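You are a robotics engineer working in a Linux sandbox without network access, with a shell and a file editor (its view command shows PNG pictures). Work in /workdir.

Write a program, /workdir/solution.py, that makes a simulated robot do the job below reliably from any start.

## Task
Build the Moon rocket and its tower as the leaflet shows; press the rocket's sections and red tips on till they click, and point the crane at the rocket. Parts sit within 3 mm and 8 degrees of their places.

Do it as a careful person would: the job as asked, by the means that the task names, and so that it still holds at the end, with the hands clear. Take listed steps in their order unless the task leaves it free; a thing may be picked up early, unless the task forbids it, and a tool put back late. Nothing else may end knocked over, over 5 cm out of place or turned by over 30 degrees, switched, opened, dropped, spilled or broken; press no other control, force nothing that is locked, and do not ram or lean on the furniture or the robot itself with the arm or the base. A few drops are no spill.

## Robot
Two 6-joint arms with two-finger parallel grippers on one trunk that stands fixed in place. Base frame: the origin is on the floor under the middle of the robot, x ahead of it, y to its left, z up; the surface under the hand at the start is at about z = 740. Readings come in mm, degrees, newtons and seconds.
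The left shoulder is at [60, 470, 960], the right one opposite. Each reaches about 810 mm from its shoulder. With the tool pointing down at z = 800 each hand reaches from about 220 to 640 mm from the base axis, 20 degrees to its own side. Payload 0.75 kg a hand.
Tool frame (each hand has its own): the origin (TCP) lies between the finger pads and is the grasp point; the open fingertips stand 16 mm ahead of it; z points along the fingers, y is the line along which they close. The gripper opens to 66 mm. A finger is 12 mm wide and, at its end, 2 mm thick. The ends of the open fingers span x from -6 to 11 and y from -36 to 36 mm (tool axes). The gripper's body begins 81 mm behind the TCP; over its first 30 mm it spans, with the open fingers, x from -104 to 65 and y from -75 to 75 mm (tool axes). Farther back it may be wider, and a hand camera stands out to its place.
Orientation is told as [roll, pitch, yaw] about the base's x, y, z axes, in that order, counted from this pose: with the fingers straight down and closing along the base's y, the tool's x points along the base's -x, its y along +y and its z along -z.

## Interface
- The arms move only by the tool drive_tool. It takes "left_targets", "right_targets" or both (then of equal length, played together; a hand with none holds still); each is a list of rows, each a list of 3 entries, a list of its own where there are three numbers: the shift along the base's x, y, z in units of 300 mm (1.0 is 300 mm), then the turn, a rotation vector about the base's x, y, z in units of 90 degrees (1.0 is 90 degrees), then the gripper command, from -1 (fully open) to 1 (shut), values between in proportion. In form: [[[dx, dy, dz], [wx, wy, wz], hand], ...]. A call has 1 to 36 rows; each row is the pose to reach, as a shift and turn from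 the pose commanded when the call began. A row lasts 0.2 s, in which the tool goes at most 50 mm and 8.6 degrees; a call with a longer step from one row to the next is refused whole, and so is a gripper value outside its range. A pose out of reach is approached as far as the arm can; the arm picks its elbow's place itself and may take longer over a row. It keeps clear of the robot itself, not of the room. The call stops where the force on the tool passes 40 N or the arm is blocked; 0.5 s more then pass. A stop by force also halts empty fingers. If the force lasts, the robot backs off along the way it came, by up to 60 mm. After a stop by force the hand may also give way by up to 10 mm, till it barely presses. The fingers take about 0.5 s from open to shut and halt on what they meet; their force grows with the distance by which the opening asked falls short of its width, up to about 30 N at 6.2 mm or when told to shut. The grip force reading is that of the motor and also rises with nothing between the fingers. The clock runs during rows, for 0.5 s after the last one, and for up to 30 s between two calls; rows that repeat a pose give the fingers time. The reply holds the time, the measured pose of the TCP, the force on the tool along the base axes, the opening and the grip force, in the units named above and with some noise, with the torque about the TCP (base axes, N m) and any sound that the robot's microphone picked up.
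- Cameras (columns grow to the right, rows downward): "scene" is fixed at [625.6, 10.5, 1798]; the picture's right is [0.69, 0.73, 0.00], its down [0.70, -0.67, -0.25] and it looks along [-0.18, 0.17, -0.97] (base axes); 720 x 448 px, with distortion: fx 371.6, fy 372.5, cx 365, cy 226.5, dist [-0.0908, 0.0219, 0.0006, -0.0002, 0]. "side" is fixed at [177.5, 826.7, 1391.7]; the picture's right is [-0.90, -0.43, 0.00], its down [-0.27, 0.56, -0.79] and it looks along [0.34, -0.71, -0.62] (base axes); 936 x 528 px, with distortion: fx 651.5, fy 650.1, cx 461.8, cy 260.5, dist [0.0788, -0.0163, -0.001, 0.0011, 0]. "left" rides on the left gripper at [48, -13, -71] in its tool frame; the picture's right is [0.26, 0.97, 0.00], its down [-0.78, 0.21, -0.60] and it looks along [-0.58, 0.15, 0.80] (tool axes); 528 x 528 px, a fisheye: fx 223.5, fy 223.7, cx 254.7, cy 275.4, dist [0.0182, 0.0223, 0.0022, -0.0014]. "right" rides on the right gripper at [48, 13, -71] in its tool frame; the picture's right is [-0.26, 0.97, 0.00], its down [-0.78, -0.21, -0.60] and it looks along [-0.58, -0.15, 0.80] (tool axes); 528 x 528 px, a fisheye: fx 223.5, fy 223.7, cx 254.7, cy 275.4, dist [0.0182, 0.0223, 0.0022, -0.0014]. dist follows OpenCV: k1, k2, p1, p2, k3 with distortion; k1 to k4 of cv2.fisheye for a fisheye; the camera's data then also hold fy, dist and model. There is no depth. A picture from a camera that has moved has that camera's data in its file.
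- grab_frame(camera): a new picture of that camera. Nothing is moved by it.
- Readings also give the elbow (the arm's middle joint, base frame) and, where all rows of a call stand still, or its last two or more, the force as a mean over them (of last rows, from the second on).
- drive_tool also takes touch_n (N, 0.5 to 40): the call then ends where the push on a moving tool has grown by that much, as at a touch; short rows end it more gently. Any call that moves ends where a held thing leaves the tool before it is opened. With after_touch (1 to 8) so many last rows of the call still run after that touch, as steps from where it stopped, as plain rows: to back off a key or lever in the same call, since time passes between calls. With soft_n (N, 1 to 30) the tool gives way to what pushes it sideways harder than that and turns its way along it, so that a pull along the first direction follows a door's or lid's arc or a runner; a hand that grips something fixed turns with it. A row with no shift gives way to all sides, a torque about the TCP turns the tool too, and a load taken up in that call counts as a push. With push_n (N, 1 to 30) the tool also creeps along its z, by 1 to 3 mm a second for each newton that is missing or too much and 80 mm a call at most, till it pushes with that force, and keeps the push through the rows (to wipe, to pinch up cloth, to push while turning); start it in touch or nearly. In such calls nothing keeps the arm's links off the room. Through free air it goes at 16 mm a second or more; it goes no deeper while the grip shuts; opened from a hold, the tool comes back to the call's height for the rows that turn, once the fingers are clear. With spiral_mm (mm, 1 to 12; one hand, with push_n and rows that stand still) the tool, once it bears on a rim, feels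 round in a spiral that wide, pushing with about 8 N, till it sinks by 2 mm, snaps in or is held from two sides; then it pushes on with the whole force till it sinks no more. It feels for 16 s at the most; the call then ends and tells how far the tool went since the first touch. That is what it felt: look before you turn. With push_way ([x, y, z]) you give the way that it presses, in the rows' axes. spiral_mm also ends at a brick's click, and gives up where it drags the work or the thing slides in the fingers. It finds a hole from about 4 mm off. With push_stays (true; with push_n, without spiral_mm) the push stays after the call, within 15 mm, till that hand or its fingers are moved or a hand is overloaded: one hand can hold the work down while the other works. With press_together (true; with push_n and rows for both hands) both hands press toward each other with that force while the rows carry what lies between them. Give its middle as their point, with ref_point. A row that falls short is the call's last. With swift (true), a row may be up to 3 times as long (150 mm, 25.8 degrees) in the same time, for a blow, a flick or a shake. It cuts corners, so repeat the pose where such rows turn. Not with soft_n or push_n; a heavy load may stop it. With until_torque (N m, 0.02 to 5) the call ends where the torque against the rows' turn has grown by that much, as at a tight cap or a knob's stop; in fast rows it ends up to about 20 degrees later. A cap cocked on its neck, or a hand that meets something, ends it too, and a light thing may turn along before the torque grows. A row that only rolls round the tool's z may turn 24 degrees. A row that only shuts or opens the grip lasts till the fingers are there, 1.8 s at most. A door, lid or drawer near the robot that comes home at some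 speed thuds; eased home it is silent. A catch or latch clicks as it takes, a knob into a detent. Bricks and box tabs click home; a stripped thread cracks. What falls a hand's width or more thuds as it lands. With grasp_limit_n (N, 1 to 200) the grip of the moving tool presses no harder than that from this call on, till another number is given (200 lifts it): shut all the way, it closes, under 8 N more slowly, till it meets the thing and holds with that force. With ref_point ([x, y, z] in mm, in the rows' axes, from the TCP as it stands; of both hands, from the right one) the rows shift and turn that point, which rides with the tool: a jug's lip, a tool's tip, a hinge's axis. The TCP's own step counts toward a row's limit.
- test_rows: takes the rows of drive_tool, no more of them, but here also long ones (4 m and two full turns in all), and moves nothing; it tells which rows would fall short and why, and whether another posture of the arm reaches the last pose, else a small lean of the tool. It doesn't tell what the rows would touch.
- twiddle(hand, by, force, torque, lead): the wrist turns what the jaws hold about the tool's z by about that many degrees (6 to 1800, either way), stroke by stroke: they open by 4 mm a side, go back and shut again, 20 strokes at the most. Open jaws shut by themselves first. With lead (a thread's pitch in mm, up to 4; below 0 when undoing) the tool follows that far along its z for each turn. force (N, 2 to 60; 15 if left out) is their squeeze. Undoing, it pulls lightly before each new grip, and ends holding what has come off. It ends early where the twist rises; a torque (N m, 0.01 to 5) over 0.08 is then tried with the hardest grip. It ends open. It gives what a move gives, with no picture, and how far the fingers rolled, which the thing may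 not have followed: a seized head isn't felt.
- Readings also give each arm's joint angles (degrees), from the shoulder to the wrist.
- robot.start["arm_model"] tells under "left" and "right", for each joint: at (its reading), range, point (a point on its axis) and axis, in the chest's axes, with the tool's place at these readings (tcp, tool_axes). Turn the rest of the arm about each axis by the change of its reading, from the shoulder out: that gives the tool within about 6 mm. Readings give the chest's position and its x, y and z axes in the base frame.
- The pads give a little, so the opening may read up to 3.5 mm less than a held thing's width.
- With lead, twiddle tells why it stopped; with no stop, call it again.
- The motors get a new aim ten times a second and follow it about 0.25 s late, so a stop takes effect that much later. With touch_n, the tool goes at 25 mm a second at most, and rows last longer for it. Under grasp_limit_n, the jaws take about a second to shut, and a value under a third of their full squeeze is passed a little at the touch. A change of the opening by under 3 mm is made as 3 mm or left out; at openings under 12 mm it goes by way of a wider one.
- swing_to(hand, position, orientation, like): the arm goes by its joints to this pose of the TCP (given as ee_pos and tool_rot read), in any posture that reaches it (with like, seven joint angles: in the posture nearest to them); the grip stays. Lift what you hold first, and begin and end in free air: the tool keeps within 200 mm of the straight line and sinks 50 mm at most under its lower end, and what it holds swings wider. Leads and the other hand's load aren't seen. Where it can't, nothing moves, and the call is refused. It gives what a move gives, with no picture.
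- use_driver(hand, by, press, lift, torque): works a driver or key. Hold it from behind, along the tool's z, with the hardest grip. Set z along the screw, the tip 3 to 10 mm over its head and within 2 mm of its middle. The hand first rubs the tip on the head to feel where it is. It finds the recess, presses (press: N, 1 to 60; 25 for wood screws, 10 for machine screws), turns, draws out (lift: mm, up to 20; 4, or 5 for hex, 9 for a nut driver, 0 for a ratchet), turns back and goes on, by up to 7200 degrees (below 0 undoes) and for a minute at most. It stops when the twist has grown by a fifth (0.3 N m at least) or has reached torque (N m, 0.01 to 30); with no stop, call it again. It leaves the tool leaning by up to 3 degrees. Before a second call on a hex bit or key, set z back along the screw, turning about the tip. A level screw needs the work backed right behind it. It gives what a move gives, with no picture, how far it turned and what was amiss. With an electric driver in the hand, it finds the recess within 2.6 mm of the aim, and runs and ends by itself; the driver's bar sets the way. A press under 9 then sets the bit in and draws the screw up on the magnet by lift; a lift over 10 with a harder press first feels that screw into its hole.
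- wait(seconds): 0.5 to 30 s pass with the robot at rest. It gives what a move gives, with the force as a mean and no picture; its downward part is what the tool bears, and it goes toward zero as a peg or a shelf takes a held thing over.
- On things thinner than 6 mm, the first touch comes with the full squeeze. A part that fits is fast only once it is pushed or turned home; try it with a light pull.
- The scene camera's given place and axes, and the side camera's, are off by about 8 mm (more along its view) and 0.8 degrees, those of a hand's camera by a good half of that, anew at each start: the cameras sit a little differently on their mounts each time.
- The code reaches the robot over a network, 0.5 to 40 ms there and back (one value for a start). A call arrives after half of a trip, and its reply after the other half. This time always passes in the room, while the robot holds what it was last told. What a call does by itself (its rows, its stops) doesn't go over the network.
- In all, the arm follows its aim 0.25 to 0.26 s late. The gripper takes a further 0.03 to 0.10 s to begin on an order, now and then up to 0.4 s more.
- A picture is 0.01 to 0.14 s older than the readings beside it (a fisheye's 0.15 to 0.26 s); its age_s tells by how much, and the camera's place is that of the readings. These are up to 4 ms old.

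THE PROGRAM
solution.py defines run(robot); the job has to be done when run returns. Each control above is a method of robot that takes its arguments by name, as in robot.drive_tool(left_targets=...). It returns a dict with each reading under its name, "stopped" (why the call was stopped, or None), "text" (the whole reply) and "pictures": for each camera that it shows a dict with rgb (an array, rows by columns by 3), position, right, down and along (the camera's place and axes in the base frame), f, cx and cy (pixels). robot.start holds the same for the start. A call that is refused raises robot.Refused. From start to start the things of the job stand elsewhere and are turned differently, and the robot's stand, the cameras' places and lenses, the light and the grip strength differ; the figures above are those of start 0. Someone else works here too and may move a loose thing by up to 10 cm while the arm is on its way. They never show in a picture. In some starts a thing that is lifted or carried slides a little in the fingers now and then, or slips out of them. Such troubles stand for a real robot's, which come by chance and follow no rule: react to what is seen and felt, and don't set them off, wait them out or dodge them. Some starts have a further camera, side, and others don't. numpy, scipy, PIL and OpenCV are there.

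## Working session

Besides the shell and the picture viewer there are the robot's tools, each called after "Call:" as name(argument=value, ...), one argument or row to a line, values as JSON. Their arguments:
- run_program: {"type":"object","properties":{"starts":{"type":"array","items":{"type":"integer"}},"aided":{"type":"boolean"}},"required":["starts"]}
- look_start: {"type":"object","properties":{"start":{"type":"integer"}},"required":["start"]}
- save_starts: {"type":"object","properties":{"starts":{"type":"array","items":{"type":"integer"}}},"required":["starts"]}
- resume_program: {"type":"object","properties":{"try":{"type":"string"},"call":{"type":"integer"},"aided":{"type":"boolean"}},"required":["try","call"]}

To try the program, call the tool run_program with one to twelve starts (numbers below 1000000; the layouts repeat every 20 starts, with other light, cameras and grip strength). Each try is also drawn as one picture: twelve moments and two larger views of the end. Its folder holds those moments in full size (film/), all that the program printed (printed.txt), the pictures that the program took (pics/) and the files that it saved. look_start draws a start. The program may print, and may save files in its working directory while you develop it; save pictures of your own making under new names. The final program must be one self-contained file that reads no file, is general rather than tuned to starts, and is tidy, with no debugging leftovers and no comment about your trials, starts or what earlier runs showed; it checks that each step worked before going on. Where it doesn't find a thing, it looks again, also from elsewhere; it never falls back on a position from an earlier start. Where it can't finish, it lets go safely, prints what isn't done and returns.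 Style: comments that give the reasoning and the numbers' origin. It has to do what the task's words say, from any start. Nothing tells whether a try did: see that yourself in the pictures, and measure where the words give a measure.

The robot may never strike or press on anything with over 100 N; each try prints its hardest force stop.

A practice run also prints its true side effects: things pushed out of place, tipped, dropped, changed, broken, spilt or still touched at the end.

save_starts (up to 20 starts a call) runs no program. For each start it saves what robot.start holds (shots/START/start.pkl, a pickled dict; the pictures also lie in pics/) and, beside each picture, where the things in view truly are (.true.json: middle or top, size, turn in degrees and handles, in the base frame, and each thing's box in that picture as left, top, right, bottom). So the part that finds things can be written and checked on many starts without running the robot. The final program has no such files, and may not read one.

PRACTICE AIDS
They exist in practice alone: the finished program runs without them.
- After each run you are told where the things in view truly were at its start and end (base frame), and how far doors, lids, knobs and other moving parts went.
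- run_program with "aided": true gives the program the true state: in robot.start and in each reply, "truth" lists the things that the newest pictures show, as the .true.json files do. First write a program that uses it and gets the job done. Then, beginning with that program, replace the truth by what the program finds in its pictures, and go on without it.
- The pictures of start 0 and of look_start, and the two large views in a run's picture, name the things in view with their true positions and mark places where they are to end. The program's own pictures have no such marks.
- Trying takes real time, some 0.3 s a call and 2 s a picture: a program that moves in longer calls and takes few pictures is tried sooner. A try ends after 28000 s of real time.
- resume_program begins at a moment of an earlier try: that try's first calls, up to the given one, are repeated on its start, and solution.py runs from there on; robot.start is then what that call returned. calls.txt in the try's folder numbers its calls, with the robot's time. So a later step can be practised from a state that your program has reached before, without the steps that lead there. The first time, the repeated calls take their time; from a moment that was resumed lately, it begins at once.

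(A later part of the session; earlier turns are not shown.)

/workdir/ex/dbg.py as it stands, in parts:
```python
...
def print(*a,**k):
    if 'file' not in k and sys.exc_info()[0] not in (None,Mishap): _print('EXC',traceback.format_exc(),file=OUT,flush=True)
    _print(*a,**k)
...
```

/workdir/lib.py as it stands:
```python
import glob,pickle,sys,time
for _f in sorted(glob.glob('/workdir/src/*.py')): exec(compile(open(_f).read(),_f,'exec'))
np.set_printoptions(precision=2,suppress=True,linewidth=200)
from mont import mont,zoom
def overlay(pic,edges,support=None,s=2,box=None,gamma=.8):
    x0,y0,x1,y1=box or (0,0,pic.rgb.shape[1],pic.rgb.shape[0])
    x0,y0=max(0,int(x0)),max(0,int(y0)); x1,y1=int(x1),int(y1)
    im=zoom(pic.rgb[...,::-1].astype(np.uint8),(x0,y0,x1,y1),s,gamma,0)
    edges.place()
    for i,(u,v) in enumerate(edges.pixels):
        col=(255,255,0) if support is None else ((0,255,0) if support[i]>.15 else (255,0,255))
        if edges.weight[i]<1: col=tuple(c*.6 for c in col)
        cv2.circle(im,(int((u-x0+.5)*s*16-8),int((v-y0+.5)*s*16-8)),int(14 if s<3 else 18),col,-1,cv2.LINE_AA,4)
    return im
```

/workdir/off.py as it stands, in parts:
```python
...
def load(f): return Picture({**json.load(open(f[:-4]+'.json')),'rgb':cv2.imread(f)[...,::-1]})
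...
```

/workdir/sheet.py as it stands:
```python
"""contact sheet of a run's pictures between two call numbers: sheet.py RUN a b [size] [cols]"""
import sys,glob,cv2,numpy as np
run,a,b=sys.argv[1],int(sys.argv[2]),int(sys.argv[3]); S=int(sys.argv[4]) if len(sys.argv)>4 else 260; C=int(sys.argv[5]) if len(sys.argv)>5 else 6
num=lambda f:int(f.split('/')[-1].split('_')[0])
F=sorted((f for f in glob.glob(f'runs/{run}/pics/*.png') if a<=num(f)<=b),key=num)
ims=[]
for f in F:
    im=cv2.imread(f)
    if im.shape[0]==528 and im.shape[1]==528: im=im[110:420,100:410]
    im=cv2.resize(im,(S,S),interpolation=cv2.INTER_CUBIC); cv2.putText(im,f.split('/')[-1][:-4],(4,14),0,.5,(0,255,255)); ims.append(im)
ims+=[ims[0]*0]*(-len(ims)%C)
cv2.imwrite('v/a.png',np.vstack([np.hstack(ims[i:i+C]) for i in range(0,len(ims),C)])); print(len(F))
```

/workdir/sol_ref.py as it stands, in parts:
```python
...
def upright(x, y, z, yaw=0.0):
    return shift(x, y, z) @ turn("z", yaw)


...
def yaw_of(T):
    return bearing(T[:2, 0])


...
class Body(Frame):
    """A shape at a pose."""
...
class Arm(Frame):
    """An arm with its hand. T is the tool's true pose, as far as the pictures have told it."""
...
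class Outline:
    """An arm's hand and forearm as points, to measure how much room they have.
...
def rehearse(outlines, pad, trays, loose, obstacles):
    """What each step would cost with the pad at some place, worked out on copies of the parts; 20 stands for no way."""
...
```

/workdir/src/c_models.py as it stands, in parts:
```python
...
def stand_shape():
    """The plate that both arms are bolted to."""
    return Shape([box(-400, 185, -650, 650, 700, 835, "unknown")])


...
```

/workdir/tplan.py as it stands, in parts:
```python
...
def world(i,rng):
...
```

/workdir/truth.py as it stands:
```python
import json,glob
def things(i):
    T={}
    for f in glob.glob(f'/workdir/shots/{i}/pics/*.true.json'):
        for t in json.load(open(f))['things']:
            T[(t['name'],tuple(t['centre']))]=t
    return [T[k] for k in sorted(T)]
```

View /workdir/v/a.png

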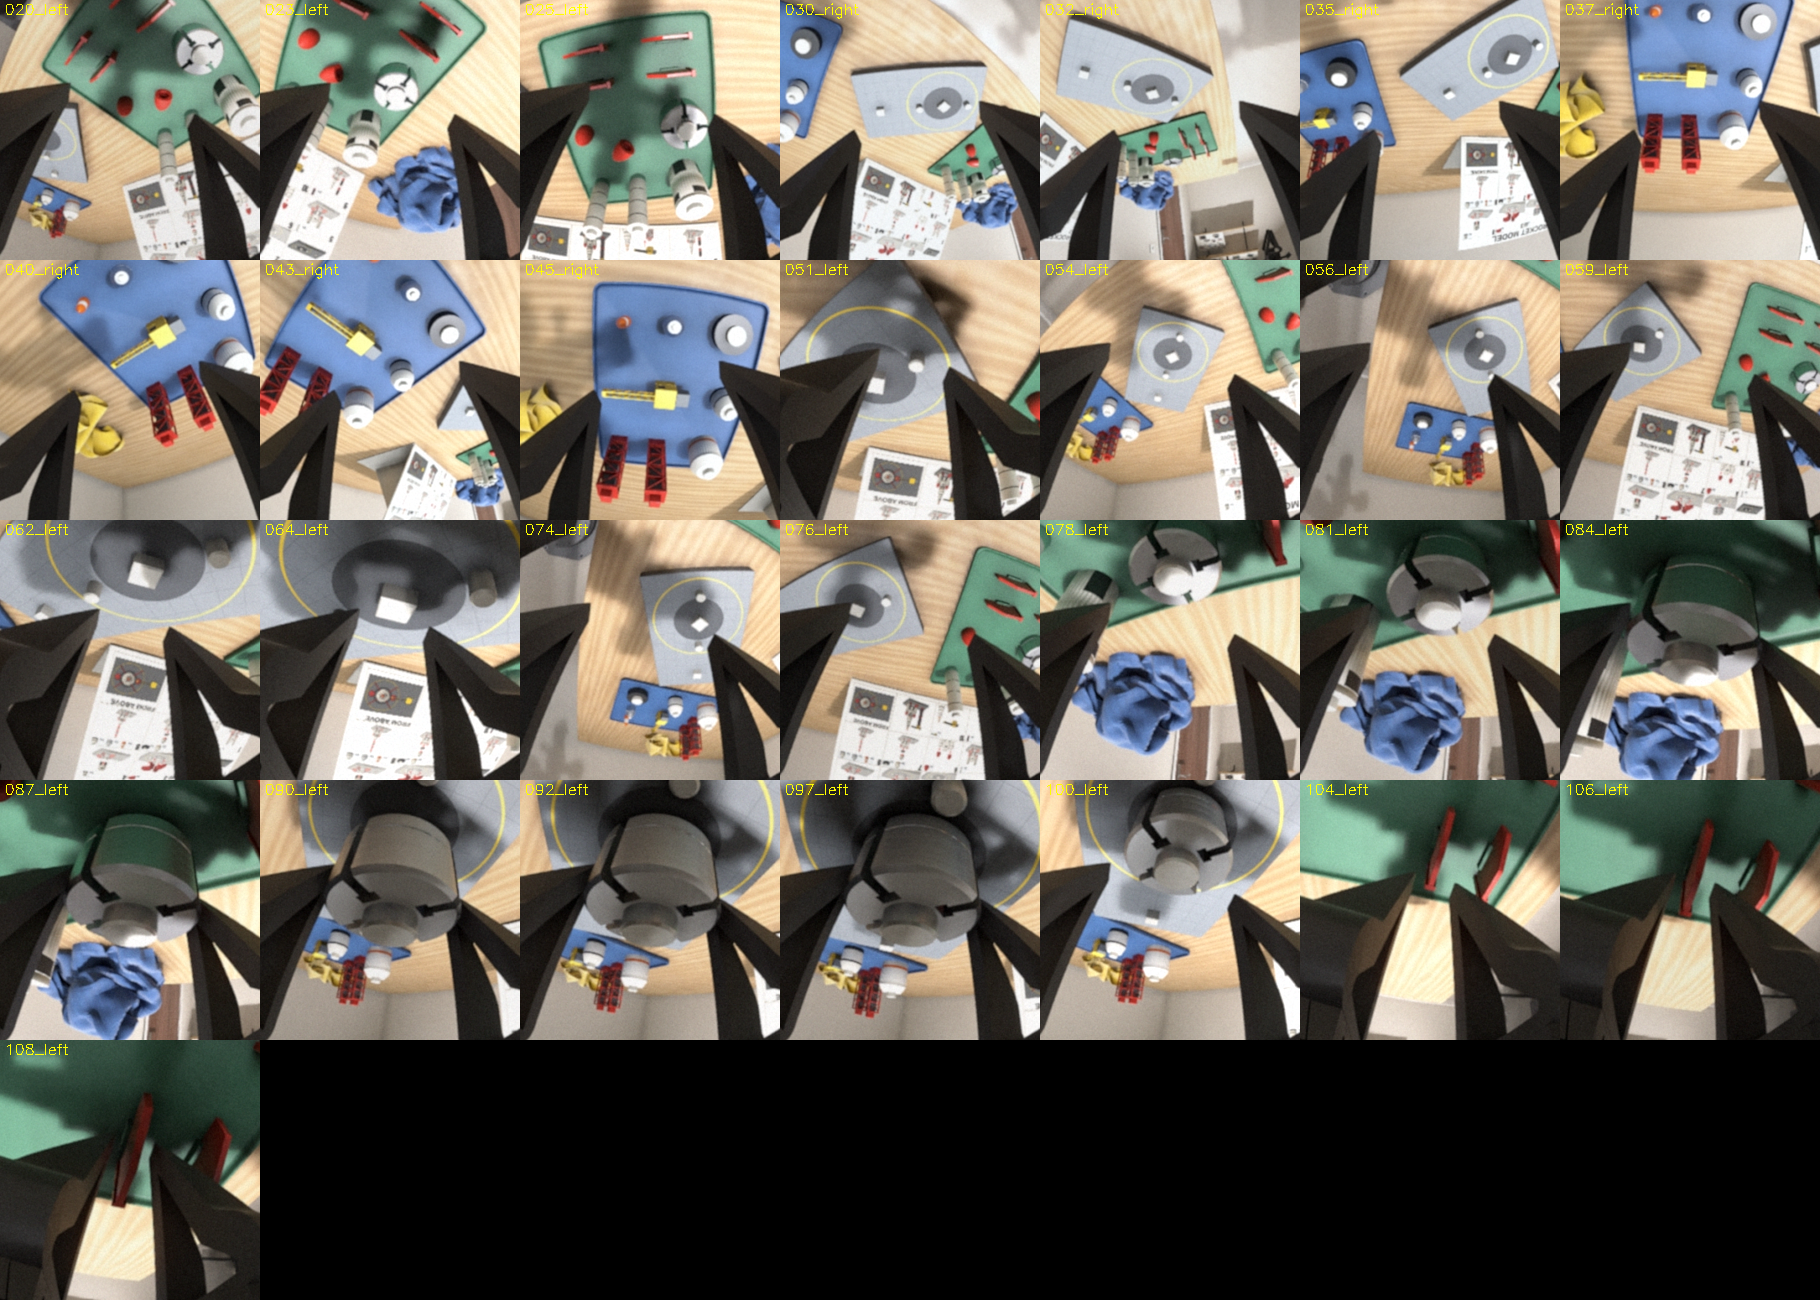

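```bash
cd /workdir && cat > t8.py <<'E'
from tplan import *
def setup(i):
    s=pickle.load(open(f'shots/{i}/start.pkl','rb')); arms=[Arm(h,s) for h in('left','right')]; O=[Outline(a) for a in arms]
    pad,trays,parts=world(i,np.random.default_rng(i)); return arms,O,pad,trays,parts
if __name__=='__main__':
    arms,O,pad,trays,parts=setup(440004)
    print([a.chain.shoulder for a in arms], pad.T[:2,3], yaw_of(pad.T))
    st=[Body("stand", stand_shape(), np.eye(4))]
    for T in pad.T, upright(530,1,740,117):
        t0=time.time(); p=Body('pad',pad.shape,T); print(rehearse(O,p,trays,parts,st), time.time()-t0)
    for t in things(440004): print(t['name'],t['centre'],t['yaw'])
E
OMP_NUM_THREADS=1 python t8.py
```

```text
[array([ 60.1, 469.9, 960. ]), array([  60.1, -470.1,  960. ])] [494.  20.] 128.0
[ 0.04  0.21  0.25  0.67  0.88  0.12  0.12  0.4   2.42  0.41  0.86  1.06  0.78  0.82  0.91  0.72  0.48 20.  ] 6.8526611328125
[ 0.31  0.27  0.95  2.07  5.69  0.16  0.12  2.12  2.07  0.72  0.9   2.01  1.04  1.03  1.05  0.74  0.59 20.  ] 6.30754828453064
black interstage ring [488.0, -206.0, 756.0] -88.0
first stage [632.0, 345.0, 788.0] -90.0
launch pad [494.0, 20.0, 758.0] 128.0
red tail fin [432.0, 239.0, 761.0] -90.0
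red tail fin [432.0, 334.0, 761.0] -90.0
red tail fin [474.0, 239.0, 761.0] -90.0
red tail fin [474.0, 334.0, 761.0] -90.0
second stage [672.0, -201.0, 776.0] -88.0
silver capsule [490.0, -280.0, 761.0] -88.0
strap-on booster [635.0, 210.0, 797.0] -90.0
strap-on booster [635.0, 270.0, 797.0] -90.0
tail section [540.0, 345.0, 765.0] -90.0
third stage [579.0, -196.0, 767.0] -88.0
tower section [677.0, -278.0, 800.0] -88.0
tower section [678.0, -338.0, 800.0] -88.0
yellow crane [577.0, -303.0, 759.0] -88.0
```

```bash
cd /workdir && grep -l "pad has been moved" runs/*/printed.txt; grep -n "\.opening\|\.width" src/g_plan.py src/k_build.py src/j_survey.py | grep -i "kind" ; cat src/a_geom.py | sed -n 1,133p
```

```text
runs/028_start26/printed.txt
runs/033_start60/printed.txt
runs/033_start64/printed.txt
runs/039_start103/printed.txt
runs/039_start107/printed.txt
runs/039_start108/printed.txt
runs/042_start103/printed.txt
runs/042_start104/printed.txt
runs/042_start107/printed.txt
runs/051_start130018/printed.txt
runs/057_start440004/printed.txt
src/g_plan.py:183:            room = min(room, outline.room(q, self.kind.opening, self.bodies, between=part))
src/k_build.py:128:        return abs(arm.width + 1.5 - KINDS[arm.held.name].width) < 5 and arm.width > 1.2
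src/k_build.py:153:        arm.opening = kind.opening
src/k_build.py:158:        self.correct(arm, above(leg.rise), (kind.opening - kind.width) / 5, 4)
src/k_build.py:190:        self.grip(arm, KINDS[part.name].opening)
src/k_build.py:204:        room = min(outline.room(arm.angles(tool), KINDS[part.name].opening, others) for tool in tools)
src/k_build.py:350:            self.grip(arm, kind.opening)
"""Builds the Moon rocket and its tower from the parts in the two trays.

The arms' readings are some mm and degrees off, so every picture of a hand's camera is fitted to models of the
kit, which places the parts and calibrates the arm at once. Each of the leaflet's steps is planned for whichever
hand can do it, is checked by sight, touch and sound, and is tried again from a fresh look if it didn't work.
"""

import collections
import contextlib
import functools
import itertools
import re

import cv2
import numpy as np
from scipy.ndimage import gaussian_filter1d
from scipy.spatial import ConvexHull
from scipy.spatial.transform import Rotation


# ------------------------------------------------------------------ poses
# A pose is a 4 x 4 matrix; lengths are in mm, angles in degrees unless noted.

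def pose(place=(0, 0, 0), axes=None):
    T = np.eye(4)
    T[:3, 3] = place
    if axes is not None:
        T[:3, :3] = axes
    return T


def shift(x=0.0, y=0.0, z=0.0):
    return pose((x, y, z))


def rotation(vector):
    """The matrix of a rotation vector in radians."""
    return cv2.Rodrigues(np.asarray(vector, float))[0]


def rotation_vector(matrix):
    return Rotation.from_matrix(matrix).as_rotvec()


def turn(axis, angle):
    return pose(axes=rotation(np.eye(3)["xyz".index(axis)] * np.radians(angle)))


def upright(x, y, z, yaw=0.0):
    return shift(x, y, z) @ turn("z", yaw)


def inverse(T):
    return pose(-T[:3, :3].T @ T[:3, 3], T[:3, :3].T)


def apply(T, points):
    return np.asarray(points, float) @ T[:3, :3].T + T[:3, 3]


def nudge(T, step):
    """Shifts a pose by step[:3] and turns it about its origin by step[3:] (radians, outer axes)."""
    return pose(T[:3, 3] + step[:3], rotation(step[3:]) @ T[:3, :3])


def gap(T, U):
    """The step that nudges T onto U."""
    return np.r_[U[:3, 3] - T[:3, 3], rotation_vector(U[:3, :3] @ T[:3, :3].T)]


def norm(v):
    return np.linalg.norm(v, axis=-1)


def unit(v):
    return v / (norm(v)[..., None] + 1e-12)


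def bearing(v):
    return np.degrees(np.arctan2(v[1], v[0]))


def yaw_of(T):
    return bearing(T[:2, 0])


def lean_of(T):
    return np.degrees(np.arccos(np.clip(T[2, 2], -1, 1)))


def lies(body):
    return lean_of(body.T) > 30


def wrap(angle, period=360.0):
    return (angle + period / 2) % period - period / 2


def spread(x=0.0, y=0.0, z=0.0, roll=0.0, pitch=0.0, yaw=0.0):
    """Standard deviations (mm, degrees) as a matrix whose columns are the free steps of a pose."""
    sigma = np.r_[x, y, z, np.radians([roll, pitch, yaw])]
    return np.diag(sigma)[:, sigma > 0]


def spread_about(pivot, T, *sigmas):
    """The spread of a pose T that may shift along and turn about the axes of another pose."""
    steps = np.kron(np.eye(2), pivot[:3, :3]) @ spread(*sigmas)
    steps[:3] += np.cross(steps[3:].T, T[:3, 3] - pivot[:3, 3]).T
    return steps


class Frame:
    """Something with a pose T, which may ride on a parent."""

    def __init__(self, T, parent=None):
        self.parent = parent
        self.T = T

    @property
    def T(self):
        return self.local if self.parent is None else self.parent.T @ self.local

    @T.setter
    def T(self, T):
        self.local = T if self.parent is None else inverse(self.parent.T) @ T

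    def attach(self, parent):
        T = self.T
        self.parent = parent
        self.T = T

    def rides(self, other):
        return self is other or (self.parent is not None and self.parent.rides(other))
```

```bash
cd /workdir && ls runs/057_start440004/pics/*.png | wc -l; python sheet.py 057_start460013 700 900 260 7; ls runs/057_start460013/pics/*.png | tail -3;  ls runs/057_start450008/pics/*.png | tail -3
```

```text
230
runs/057_start460013/pics/665_left.png
runs/057_start460013/pics/667_left.png
runs/057_start460013/pics/669_left.png
runs/057_start450008/pics/723_left.png
runs/057_start450008/pics/725_left.png
runs/057_start450008/pics/727_left.pngTraceback (most recent call last):
  File "/workdir/sheet.py", line 11, in <module>
    ims+=[ims[0]*0]*(-len(ims)%C)
          ~~~^^^
IndexError: list index out of range
```

```bash
cd /workdir && awk '$3=="grab_frame"{printf "%s(%s) ", $1,$2}' runs/057_start430001/calls.txt | cut -c1-2600; echo; cat ex/dbg.py ex/stop.py; cat build.py
```

```text
import pickle,time,traceback,sys
np.set_printoptions(precision=1,suppress=True,linewidth=200)
LOG=[]; DRV=[]; OUT=open('log.txt','w'); CALLS=[0]
class Proxy:
    def __init__(s,robot): s.r=robot; s.start=robot.start; s.Refused=robot.Refused
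    def __getattr__(s,n):
        f=getattr(s.r,n)
        def g(**k):
            r=f(**k); CALLS[0]+=1
            x=[l for l in r.get('text','').split('\n') if l and not l.startswith(('left_','right_','time','chest','left joints allow','right joints allow','left joint a','right joint a'))]
            if x and n!='grab_frame': print('%4d         !!'%CALLS[0],x,file=OUT,flush=True)
            return r
        return g
def note(b,*a): print('%4d %5.0f'%(CALLS[0],b.reply['time']),*a,file=OUT,flush=True)
def dd(d): return np.r_[d[:3],np.degrees(d[3:])]
def hook(cls,name):
    def deco(f):
        orig=getattr(cls,name); setattr(cls,name,lambda self,*a,**k: f(orig,self,*a,**k))
    return deco
def held_err(b,arm):
    leg=getattr(b,'leg',None)
    if not arm.held or not leg: return ''
    st=leg.station.step; G=(st.ground(b.pad).T@st.local if st else leg.station.T)@leg.end_spin; d=dd(gap(G,arm.held.T))
    return 'part %s'%d if norm(d[:2])<30 else ''
@hook(Picture,'__init__')
def _(orig,p,data): orig(p,data); p.data=data
@hook(Rig,'follow')
def _(orig,b,arm,path,rest=1,free=True,**o):
    q0,c0,l0=arm.q,arm.chain.angles(arm.command),arm.bias.copy(); orig(b,arm,path,rest,free,**o)
    DRV.append(dict(call=CALLS[0],hand=arm.hand,q0=q0,c0=c0,path=np.array(path),cmd=arm.chain.angles(arm.command),q=arm.q,slack=arm.slack,lead=l0,free=free,rest=rest,stop=b.reply['stopped'],F=arm.force,J=arm.chain.jacobian(arm.q)))
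@hook(Rig,'move')
def _(orig,b,arm,goal,*a,**k):
    orig(b,arm,goal,*a,**k); note(b,'  move',dd(gap(goal,arm.T))[:3],held_err(b,arm),'F',arm.force)
@hook(Rig,'stir')
def _(orig,b,arm,c,r,f):
    orig(b,arm,c,r,f); note(b,'  stir',r,held_err(b,arm),'F',arm.force)
@hook(Rig,'grip')
def _(orig,b,arm,w,*a):
    T=arm.T; orig(b,arm,w,*a); note(b,'  grip',w,'->',arm.width,b.reply[arm.hand+'_grasp_force'],dd(gap(T,arm.T))[:3])
@hook(Rig,'bear')
def _(orig,b,arm,line,f):
    orig(b,arm,line,f); L=b.line; note(b,'    bear %d trim'%f,(line-L)[:2,3],'off',dd(gap(L,arm.T)),'F',arm.force,'w',arm.width)
@hook(Rig,'press')
def _(orig,b,arm,line,most,done):
    b.line=line; orig(b,arm,line,most,done)
@hook(Surveyor,'travel')
def _(orig,b,arm,goal):
    orig(b,arm,goal); note(b,' travel',arm.hand,goal[:3,3].round(),dd(gap(goal,arm.T))[:3],'q',np.degrees(arm.q).round(),'bias',np.degrees(arm.bias))
@hook(Surveyor,'look')
def _(orig,b,pic,free=None,*a,**k):
    arm=pic.parent; T=arm.T; B={x:x.local for x in free or {}}; P=[x.T for x in b.landmarks]
    f=orig(b,pic,free,*a,**k)
    note(b,'  look',*['%s %.2f/%d'%(x.name[0],*f.seen(x))+(' MOVED%s'%dd(gap(p,x.T))[[0,1,5]] if norm(gap(p,x.T))>2 else '') for x,p in zip(b.landmarks,P) if f.seen(x)[1]>10],'arm',dd(gap(T,arm.T))[:3],*['| %s %.2f/%d %s'%(x.name,*f.seen(x),dd(gap(B[x],x.local))) for x in B],held_err(b,arm),'LOST %s'%[x.name for x in b.lost] if b.lost else '')
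    LOG.append(dict(call=CALLS[0],pic={k:v for k,v in pic.data.items() if k!='rgb'},T=pic.T,hand=arm.hand,q=arm.q,width=arm.width,tool=arm.T,bodies=[(x.name,x.T,getattr(x.parent,'hand',None)) for x in b.things]))
    return f
@hook(Finder,'find')
def _(orig,f,views,*a):
    t=time.process_time(); body,share=orig(f,views,*a)
    print('           FIND',f.name,'%.2f'%share,*((body.T[:3,3].round(),'yaw %.0f lean %.0f'%(yaw_of(body.T),lean_of(body.T))) if body else ()),'views',len(views),'cpu %.1f'%(time.process_time()-t),file=OUT,flush=True); return body,share
@hook(Builder,'take')
def _(orig,b,part,leg):
    b.leg=leg; h=leg.hold
    note(b,'TAKE',part.name,part.T[:3,3].round(),'lean %.0f'%lean_of(part.T),leg.arm.hand,'tilt %.0f'%bearing([-h[2,2],h[:3,2]@np.cross(h[:3,1],(0,0,1))]),'grip',(h@GRIP_POINT)[:3,3],'to',leg.station.step.title if leg.station.step else leg.station.T[:3,3].round())
    orig(b,part,leg)
for _n in ('mount','set_down','put_away','search','relocate','confirm','press_home','audit','draw_pad','mend'):
    hook(Builder,_n)(lambda orig,b,*a,_n=_n: (note(b,' '+_n.upper()),orig(b,*a))[1])
@hook(Surveyor,'align')
def _(orig,b,pics):
    P=[x.T for x in b.trays]; orig(b,pics); note(b,' ALIGN',*[dd(gap(p,x.T))[[0,1,5]] for p,x in zip(P,b.trays)])
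@hook(Surveyor,'missed')
def _(orig,b,fit,body):
    r=orig(b,fit,body)
    if r or (sys._getframe(2).f_code.co_name=='audit'): note(b,'    missed' if r else '    audit',body.name,'%.2f/%d'%fit.seen(body))
    return r
@hook(Mishap,'__init__')
def _(orig,e,*a): orig(e,*a); print('%4d       MISHAP'%CALLS[0],*a,file=OUT,flush=True)
_print=print
def print(*a,**k):
    if 'file' not in k and sys.exc_info()[0] not in (None,Mishap): _print('EXC',traceback.format_exc(),file=OUT,flush=True)
    _print(*a,**k)
_run=run
def run(robot):
    t=time.time()
    try: _run(Proxy(robot))
    finally:
        pickle.dump(LOG,open('log.pkl','wb')); pickle.dump(DRV,open('drv.pkl','wb')); print('real %.0f cpu %.0f'%(time.time()-t,time.process_time()),file=OUT,flush=True)
@hook(Builder,'advance')
def _(orig,b,steps,chance):
    if steps[0].name=='ring': b.ROUNDS=0; return
    orig(b,steps,chance)
@hook(Builder,'audit')
def _(orig,b):
    if b.due() and b.due()[0].name in('tip','ring'): b.ROUNDS=0
    orig(b)
@hook(Builder,'recognise')
def _(orig,b,arm,part):
    T=part.T
    try: orig(b,arm,part)
    finally: note(b,'  recognised',part.name,T[:3,3],'z-axis',T[:3,2]*100,'->',part.T[:3,3],part.T[:3,2]*100,'turned',dd(gap(T,part.T))[3:])
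@hook(Builder,'inspect')
def _(orig,b,arm,*a):
    L=arm.held.local; P=arm.held
    try: return orig(b,arm,*a)
    finally: note(b,'  inspected',P.name,L[:3,3],L[:3,2]*100,'->',P.local[:3,3],P.local[:3,2]*100)
"""build.py [extra.py ...] : concatenates src/*.py (+ extras) into solution.py"""
import sys,glob
files=sorted(glob.glob('/workdir/src/*.py'))+sys.argv[1:]
open('/workdir/solution.py','w').write('\n\n\n'.join(open(f).read().strip('\n') for f in files)+'\n')
```

```bash
cd /workdir && awk '$4=="grab_frame" && $1>255 && $1<420 {printf "%s(%s) ", $1,$2}' runs/057_start430001/calls.txt; echo; for r in runs/047_* runs/048_* runs/051_* runs/041_*; do [ -f $r/log.txt ] && grep -H "TAKE tip" $r/log.txt | sed 's/runs.//;s/.log.txt//' | awk '{$2="";$3="";print}' | cut -c1-150; done | head -70
```

```text
258(484.6) 279(506.9) 318(541.1) 339(561.0) 362(583.3) 383(605.2) 388(622.2) 390(624.4) 392(627.1) 395(631.5) 397(638.4) 399(640.4) 405(651.8) 408(655.5) 
047_start100:   TAKE tip [495. 311. 744.] lean 0 left tilt 12 grip [ 0. 0. 13.] to red tip
047_start100:   TAKE tip [495. 370. 744.] lean 0 left tilt 12 grip [ 0. 0. 13.] to red tip
047_start100:   TAKE tip [562. 303. 744.] lean 0 left tilt 24 grip [ 0. 0. 13.] to red tip
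047_start100:   TAKE tip [474. 107. 762.] lean 0 left tilt 24 grip [ 0. 0. 13.] to red tip
047_start101:   TAKE tip [399. 307. 759.] lean 99 left tilt 90 grip [ 0. 0. 13.] to red tip
047_start101:   TAKE tip [400. 265. 744.] lean 0 left tilt 12 grip [ 0. 0. 13.] to red tip
047_start102:   TAKE tip [365. 322. 759.] lean 100 left tilt -62 grip [ 0. 0. 13.] to red tip
047_start102:   TAKE tip [382. 261. 744.] lean 0 left tilt 12 grip [ 0. 0. 13.] to red tip
047_start105:   TAKE tip [436. 169. 744.] lean 0 left tilt 34 grip [ 0. 0. 13.] to red tip
047_start105:   TAKE tip [436. 230. 744.] lean 0 left tilt 43 grip [ 0. 0. 13.] to red tip
047_start106:   TAKE tip [431. 262. 744.] lean 0 left tilt 0 grip [ 0. 0. 13.] to red tip
047_start106:   TAKE tip [433. 322. 744.] lean 0 left tilt 12 grip [ 0. 0. 13.] to red tip
047_start99:   TAKE tip [422. 350. 760.] lean 103 left tilt 75 grip [ 0. 0. 13.] to red tip
047_start99:   TAKE tip [391. 321. 744.] lean 0 left tilt -24 grip [ 0. 0. 13.] to red tip
048_start1009:   TAKE tip [469. 329. 759.] lean 102 left tilt 62 grip [ 0. 0. 13.] to red tip
048_start1009:   TAKE tip [420. 269. 744.] lean 0 left tilt 12 grip [ 0. 0. 13.] to red tip
048_start12314:   TAKE tip [409. 356. 759.] lean 97 left tilt -43 grip [ 0. 0. 13.] to red tip
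048_start12314:   TAKE tip [396. 301. 744.] lean 0 left tilt 0 grip [ 0. 0. 13.] to red tip
048_start20015:   TAKE tip [419. 246. 759.] lean 104 left tilt 90 grip [ 0. 0. 13.] to red tip
048_start20015:   TAKE tip [426. 171. 744.] lean 0 left tilt 34 grip [ 0. 0. 13.] to red tip
048_start2310:   TAKE tip [440. 353. 759.] lean 100 left tilt 62 grip [ 0. 0. 13.] to red tip
048_start2310:   TAKE tip [435. 313. 744.] lean 0 left tilt 0 grip [ 0. 0. 13.] to red tip
048_start4511:   TAKE tip [464. 317. 757.] lean 94 left tilt -54 grip [ 0. 0. 13.] to red tip
048_start4511:   TAKE tip [438. 255. 744.] lean 0 left tilt 24 grip [ 0. 0. 13.] to red tip
048_start45617:   TAKE tip [421. 244. 757.] lean 92 left tilt -43 grip [ 0. 0. 13.] to red tip
048_start45617:   TAKE tip [381. 174. 744.] lean 0 right tilt 43 grip [ 0. 0. 13.] to red tip
048_start58918:   TAKE tip [422. 328. 744.] lean 0 left tilt 0 grip [ 0. 0. 13.] to red tip
048_start58918:   TAKE tip [419. 270. 744.] lean 0 left tilt 12 grip [ 0. 0. 13.] to red tip
048_start61207:   TAKE tip [470. 211. 761.] lean 108 left tilt -62 grip [ 0. 0. 13.] to red tip
048_start61207:   TAKE tip [440. 155. 744.] lean 0 left tilt 0 grip [ 0. 0. 13.] to [327. -14. 740.]
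048_start61207:   TAKE tip [327. -14. 740.] lean 0 right tilt 0 grip [ 0. 0. 13.] to red tip
048_start7712:   TAKE tip [428. 394. 757.] lean 93 left tilt 54 grip [ 0. 0. 13.] to red tip
048_start7712:   TAKE tip [392. 325. 744.] lean 0 left tilt 0 grip [ 0. 0. 13.] to red tip
048_start9913:   TAKE tip [423. 326. 758.] lean 99 left tilt 62 grip [ 0. 0. 13.] to red tip
048_start9913:   TAKE tip [436. 256. 744.] lean 0 left tilt 34 grip [ 0. 0. 13.] to red tip
051_start130018:   TAKE tip [420. 271. 744.] lean 0 left tilt 0 grip [ 0. 0. 13.] to red tip
051_start130018:   TAKE tip [427. 328. 744.] lean 0 left tilt -24 grip [ 0. 0. 13.] to red tip
051_start140019:   TAKE tip [419. 349. 757.] lean 93 left tilt 62 grip [ 0. 0. 13.] to red tip
051_start140019:   TAKE tip [388. 318. 744.] lean 0 left tilt -24 grip [ 0. 0. 13.] to red tip
051_start33316:   TAKE tip [488. 335. 759.] lean 103 left tilt 62 grip [ 0. 0. 13.] to red tip
051_start33316:   TAKE tip [443. 260. 744.] lean 0 left tilt 24 grip [ 0. 0. 13.] to red tip
051_start61207:   TAKE tip [465. 206. 759.] lean 101 left tilt 90 grip [ 0. 0. 13.] to red tip
051_start61207:   TAKE tip [434. 158. 744.] lean 0 left tilt 0 grip [ 0. 0. 13.] to [321. -15. 740.]
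051_start61207:   TAKE tip [321. -11. 740.] lean 0 right tilt 0 grip [ 0. 0. 13.] to red tip
051_start77704:   TAKE tip [548. 271. 760.] lean 103 left tilt 90 grip [ 0. 0. 13.] to red tip
051_start77704:   TAKE tip [529. 209. 744.] lean 0 left tilt 24 grip [ 0. 0. 13.] to red tip
041_start93:   TAKE tip [421. 327. 758.] lean 98 left tilt 62 grip [ 0. 0. 13.] to red tip
041_start93:   TAKE tip [438. 253. 744.] lean 0 left tilt 34 grip [ 0. 0. 13.] to red tip
041_start94:   TAKE tip [408. 358. 758.] lean 95 left tilt -43 grip [ 0. 0. 13.] to red tip
041_start94:   TAKE tip [397. 306. 744.] lean 0 left tilt 0 grip [ 0. 0. 13.] to red tip
041_start95:   TAKE tip [416. 250. 759.] lean 102 left tilt 62 grip [ 0. 0. 13.] to red tip
041_start95:   TAKE tip [420. 176. 744.] lean 0 left tilt 34 grip [ 0. 0. 13.] to red tip
041_start96:   TAKE tip [485. 332. 758.] lean 99 left tilt 62 grip [ 0. 0. 13.] to red tip
041_start96:   TAKE tip [444. 258. 744.] lean 0 left tilt 24 grip [ 0. 0. 13.] to red tip
041_start97:   TAKE tip [423. 240. 757.] lean 93 left tilt -43 grip [ 0. 0. 13.] to red tip
041_start97:   TAKE tip [385. 172. 744.] lean 0 right tilt 43 grip [ 0. 0. 13.] to red tip
041_start98:   TAKE tip [416. 270. 744.] lean 0 left tilt 0 grip [ 0. 0. 13.] to red tip
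041_start98:   TAKE tip [425. 329. 744.] lean 0 left tilt 12 grip [ 0. 0. 13.] to red tip
```

```bash
cd /workdir && for r in 047_start101 048_start20015; do echo == $r; awk '/TAKE tip/{c++} c==1' runs/$r/log.txt | awk '/PRESS_HOME/{p=1} p' | cut -c1-170 | head -34; done; python sheet.py 057_start430001 275 421 300 6
```

```text
== 047_start101
 262   493  PRESS_HOME
 263   495   move [ 0.5 -0.6 -0.7]  F [ 0.2 -5.1 -2.8]
 264   495   look g 0.95/90 p 0.86/34 arm [-0.  -0.1 -0.2] | tip 0.84/77 [ 0.1 -0.1  1.   0.   0.   0. ]  
 265   496   move [-0.5 -0.4 -0.3]  F [ 0.7 -3.4 -3. ]
 266   498   grip 13 -> 21.3 17.4 [-0.3  0.2  0.3]
 267   499     bear 4 trim [0. 0.] off [-0.1  0.1 -0.6 -0.   0.3  0.1] F [0.1 1.5 2.2] w 21.3
 268   501     bear 8 trim [ 0.1 -0.1] off [ 0.   0.1 -0.7 -0.   0.3  0.1] F [-0.7  1.5  6. ] w 21.3
 269   502     bear 12 trim [ 0.1 -0.2] off [ 0.   0.  -0.8 -0.   0.3  0.1] F [-0.1 -0.5  9.3] w 21.3
 270         !! ['heard: snap']
 270   503     bear 16 trim [ 0.  -0.2] off [ 0.3  0.  -2.   0.1  0.3  0.1] F [ 0.   1.3 13.3] w 21.3
 271   505     bear 8 trim [-0.1 -0.1] off [ 0.3 -0.2 -2.   0.1  0.3  0.1] F [0.1 1.7 6.9] w 21.3
 272   506     bear 0 trim [0. 0.] off [ 0.4 -0.3 -1.9  0.1  0.3 -0. ] F [ 0.6  3.7 -0.3] w 21.3
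 273   507   grip 42.0 -> 42.3 0.1 [ 0.  -0.   0.2]
 274   509   move [ 0.3 -0.7  0.6]  F [ 0.2 -5.8 -3.5]
 274   509  CONFIRM
 275   509   look g 0.96/74 p 0.97/33 arm [-0.  -0.1 -0.2] | tip 0.95/60 [-1.3 -0.8 -0.8 -1.2  0.4  0. ]  
== 048_start20015
 275   649  PRESS_HOME
 276   651   move [ 0.   2.7 -2.1]  F [-0.2  0.6 -2.8]
 277   651   look g 0.90/69 p 0.85/34 arm [-0.1 -0.  -0. ] | tip 0.84/87 [ 0.2 -0.   1.5  0.   0.  -0. ]  
 278   653   move [ 0.2 -0.9  0.1]  F [-1.3  6.7  1.5]
 279   655   grip 13 -> 20.7 17.1 [-0.  -0.1  0. ]
 280   656     bear 4 trim [0. 0.] off [-0.  -0.6 -0.3  0.2 -0.3 -0.2] F [ 1.3 -7.1  2.7] w 20.7
 281   658     bear 8 trim [0.  0.5] off [-0.4 -0.2 -0.8  0.1 -0.2 -0. ] F [ 0.6 -1.9  6. ] w 20.7
 282   659     bear 12 trim [0.3 0.7] off [-0.5 -0.1 -0.9  0.1 -0.2 -0. ] F [ 1.1 -4.   9.4] w 20.7
 283   661     bear 16 trim [0.7 0.8] off [-0.6 -0.  -1.1 -0.   0.  -0.1] F [ 1.2 -2.7 13.1] w 20.7
 284         !! ['heard: snap']
 284   662     bear 20 trim [1.2 0.8] off [-0.7  0.4 -1.6 -0.3  0.2 -0.3] F [ 1.8 -2.1 16.7] w 20.7
 285   664     bear 12 trim [1.  0.3] off [-0.5  0.4 -1.4 -0.2  0.3 -0.1] F [0.4 2.2 9.9] w 20.7
 286   665     bear 4 trim [ 0.5 -0. ] off [-0.4  0.5 -1.2 -0.2  0.3 -0. ] F [ 1.7 -3.4  1. ] w 20.7
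 287   667     bear 0 trim [0. 0.] off [-0.2  0.2 -0.2 -0.   0.2 -0.1] F [-1.1  4.9  0.5] w 20.7
 288   668   grip 42.0 -> 41.6 0.1 [ 0.2 -0.2  0.9]
 289   671   move [-2.3  0.3 -3.1]  F [ 0.6 -3.2 -3. ]
 289   671  CONFIRM
 290   671   look g 0.90/51 arm [-0.3 -0.2 -0. ] | tip 0.93/54 [ 1.1 -0.4 -1.2 -1.2 -0.6  0. ]  
10
```

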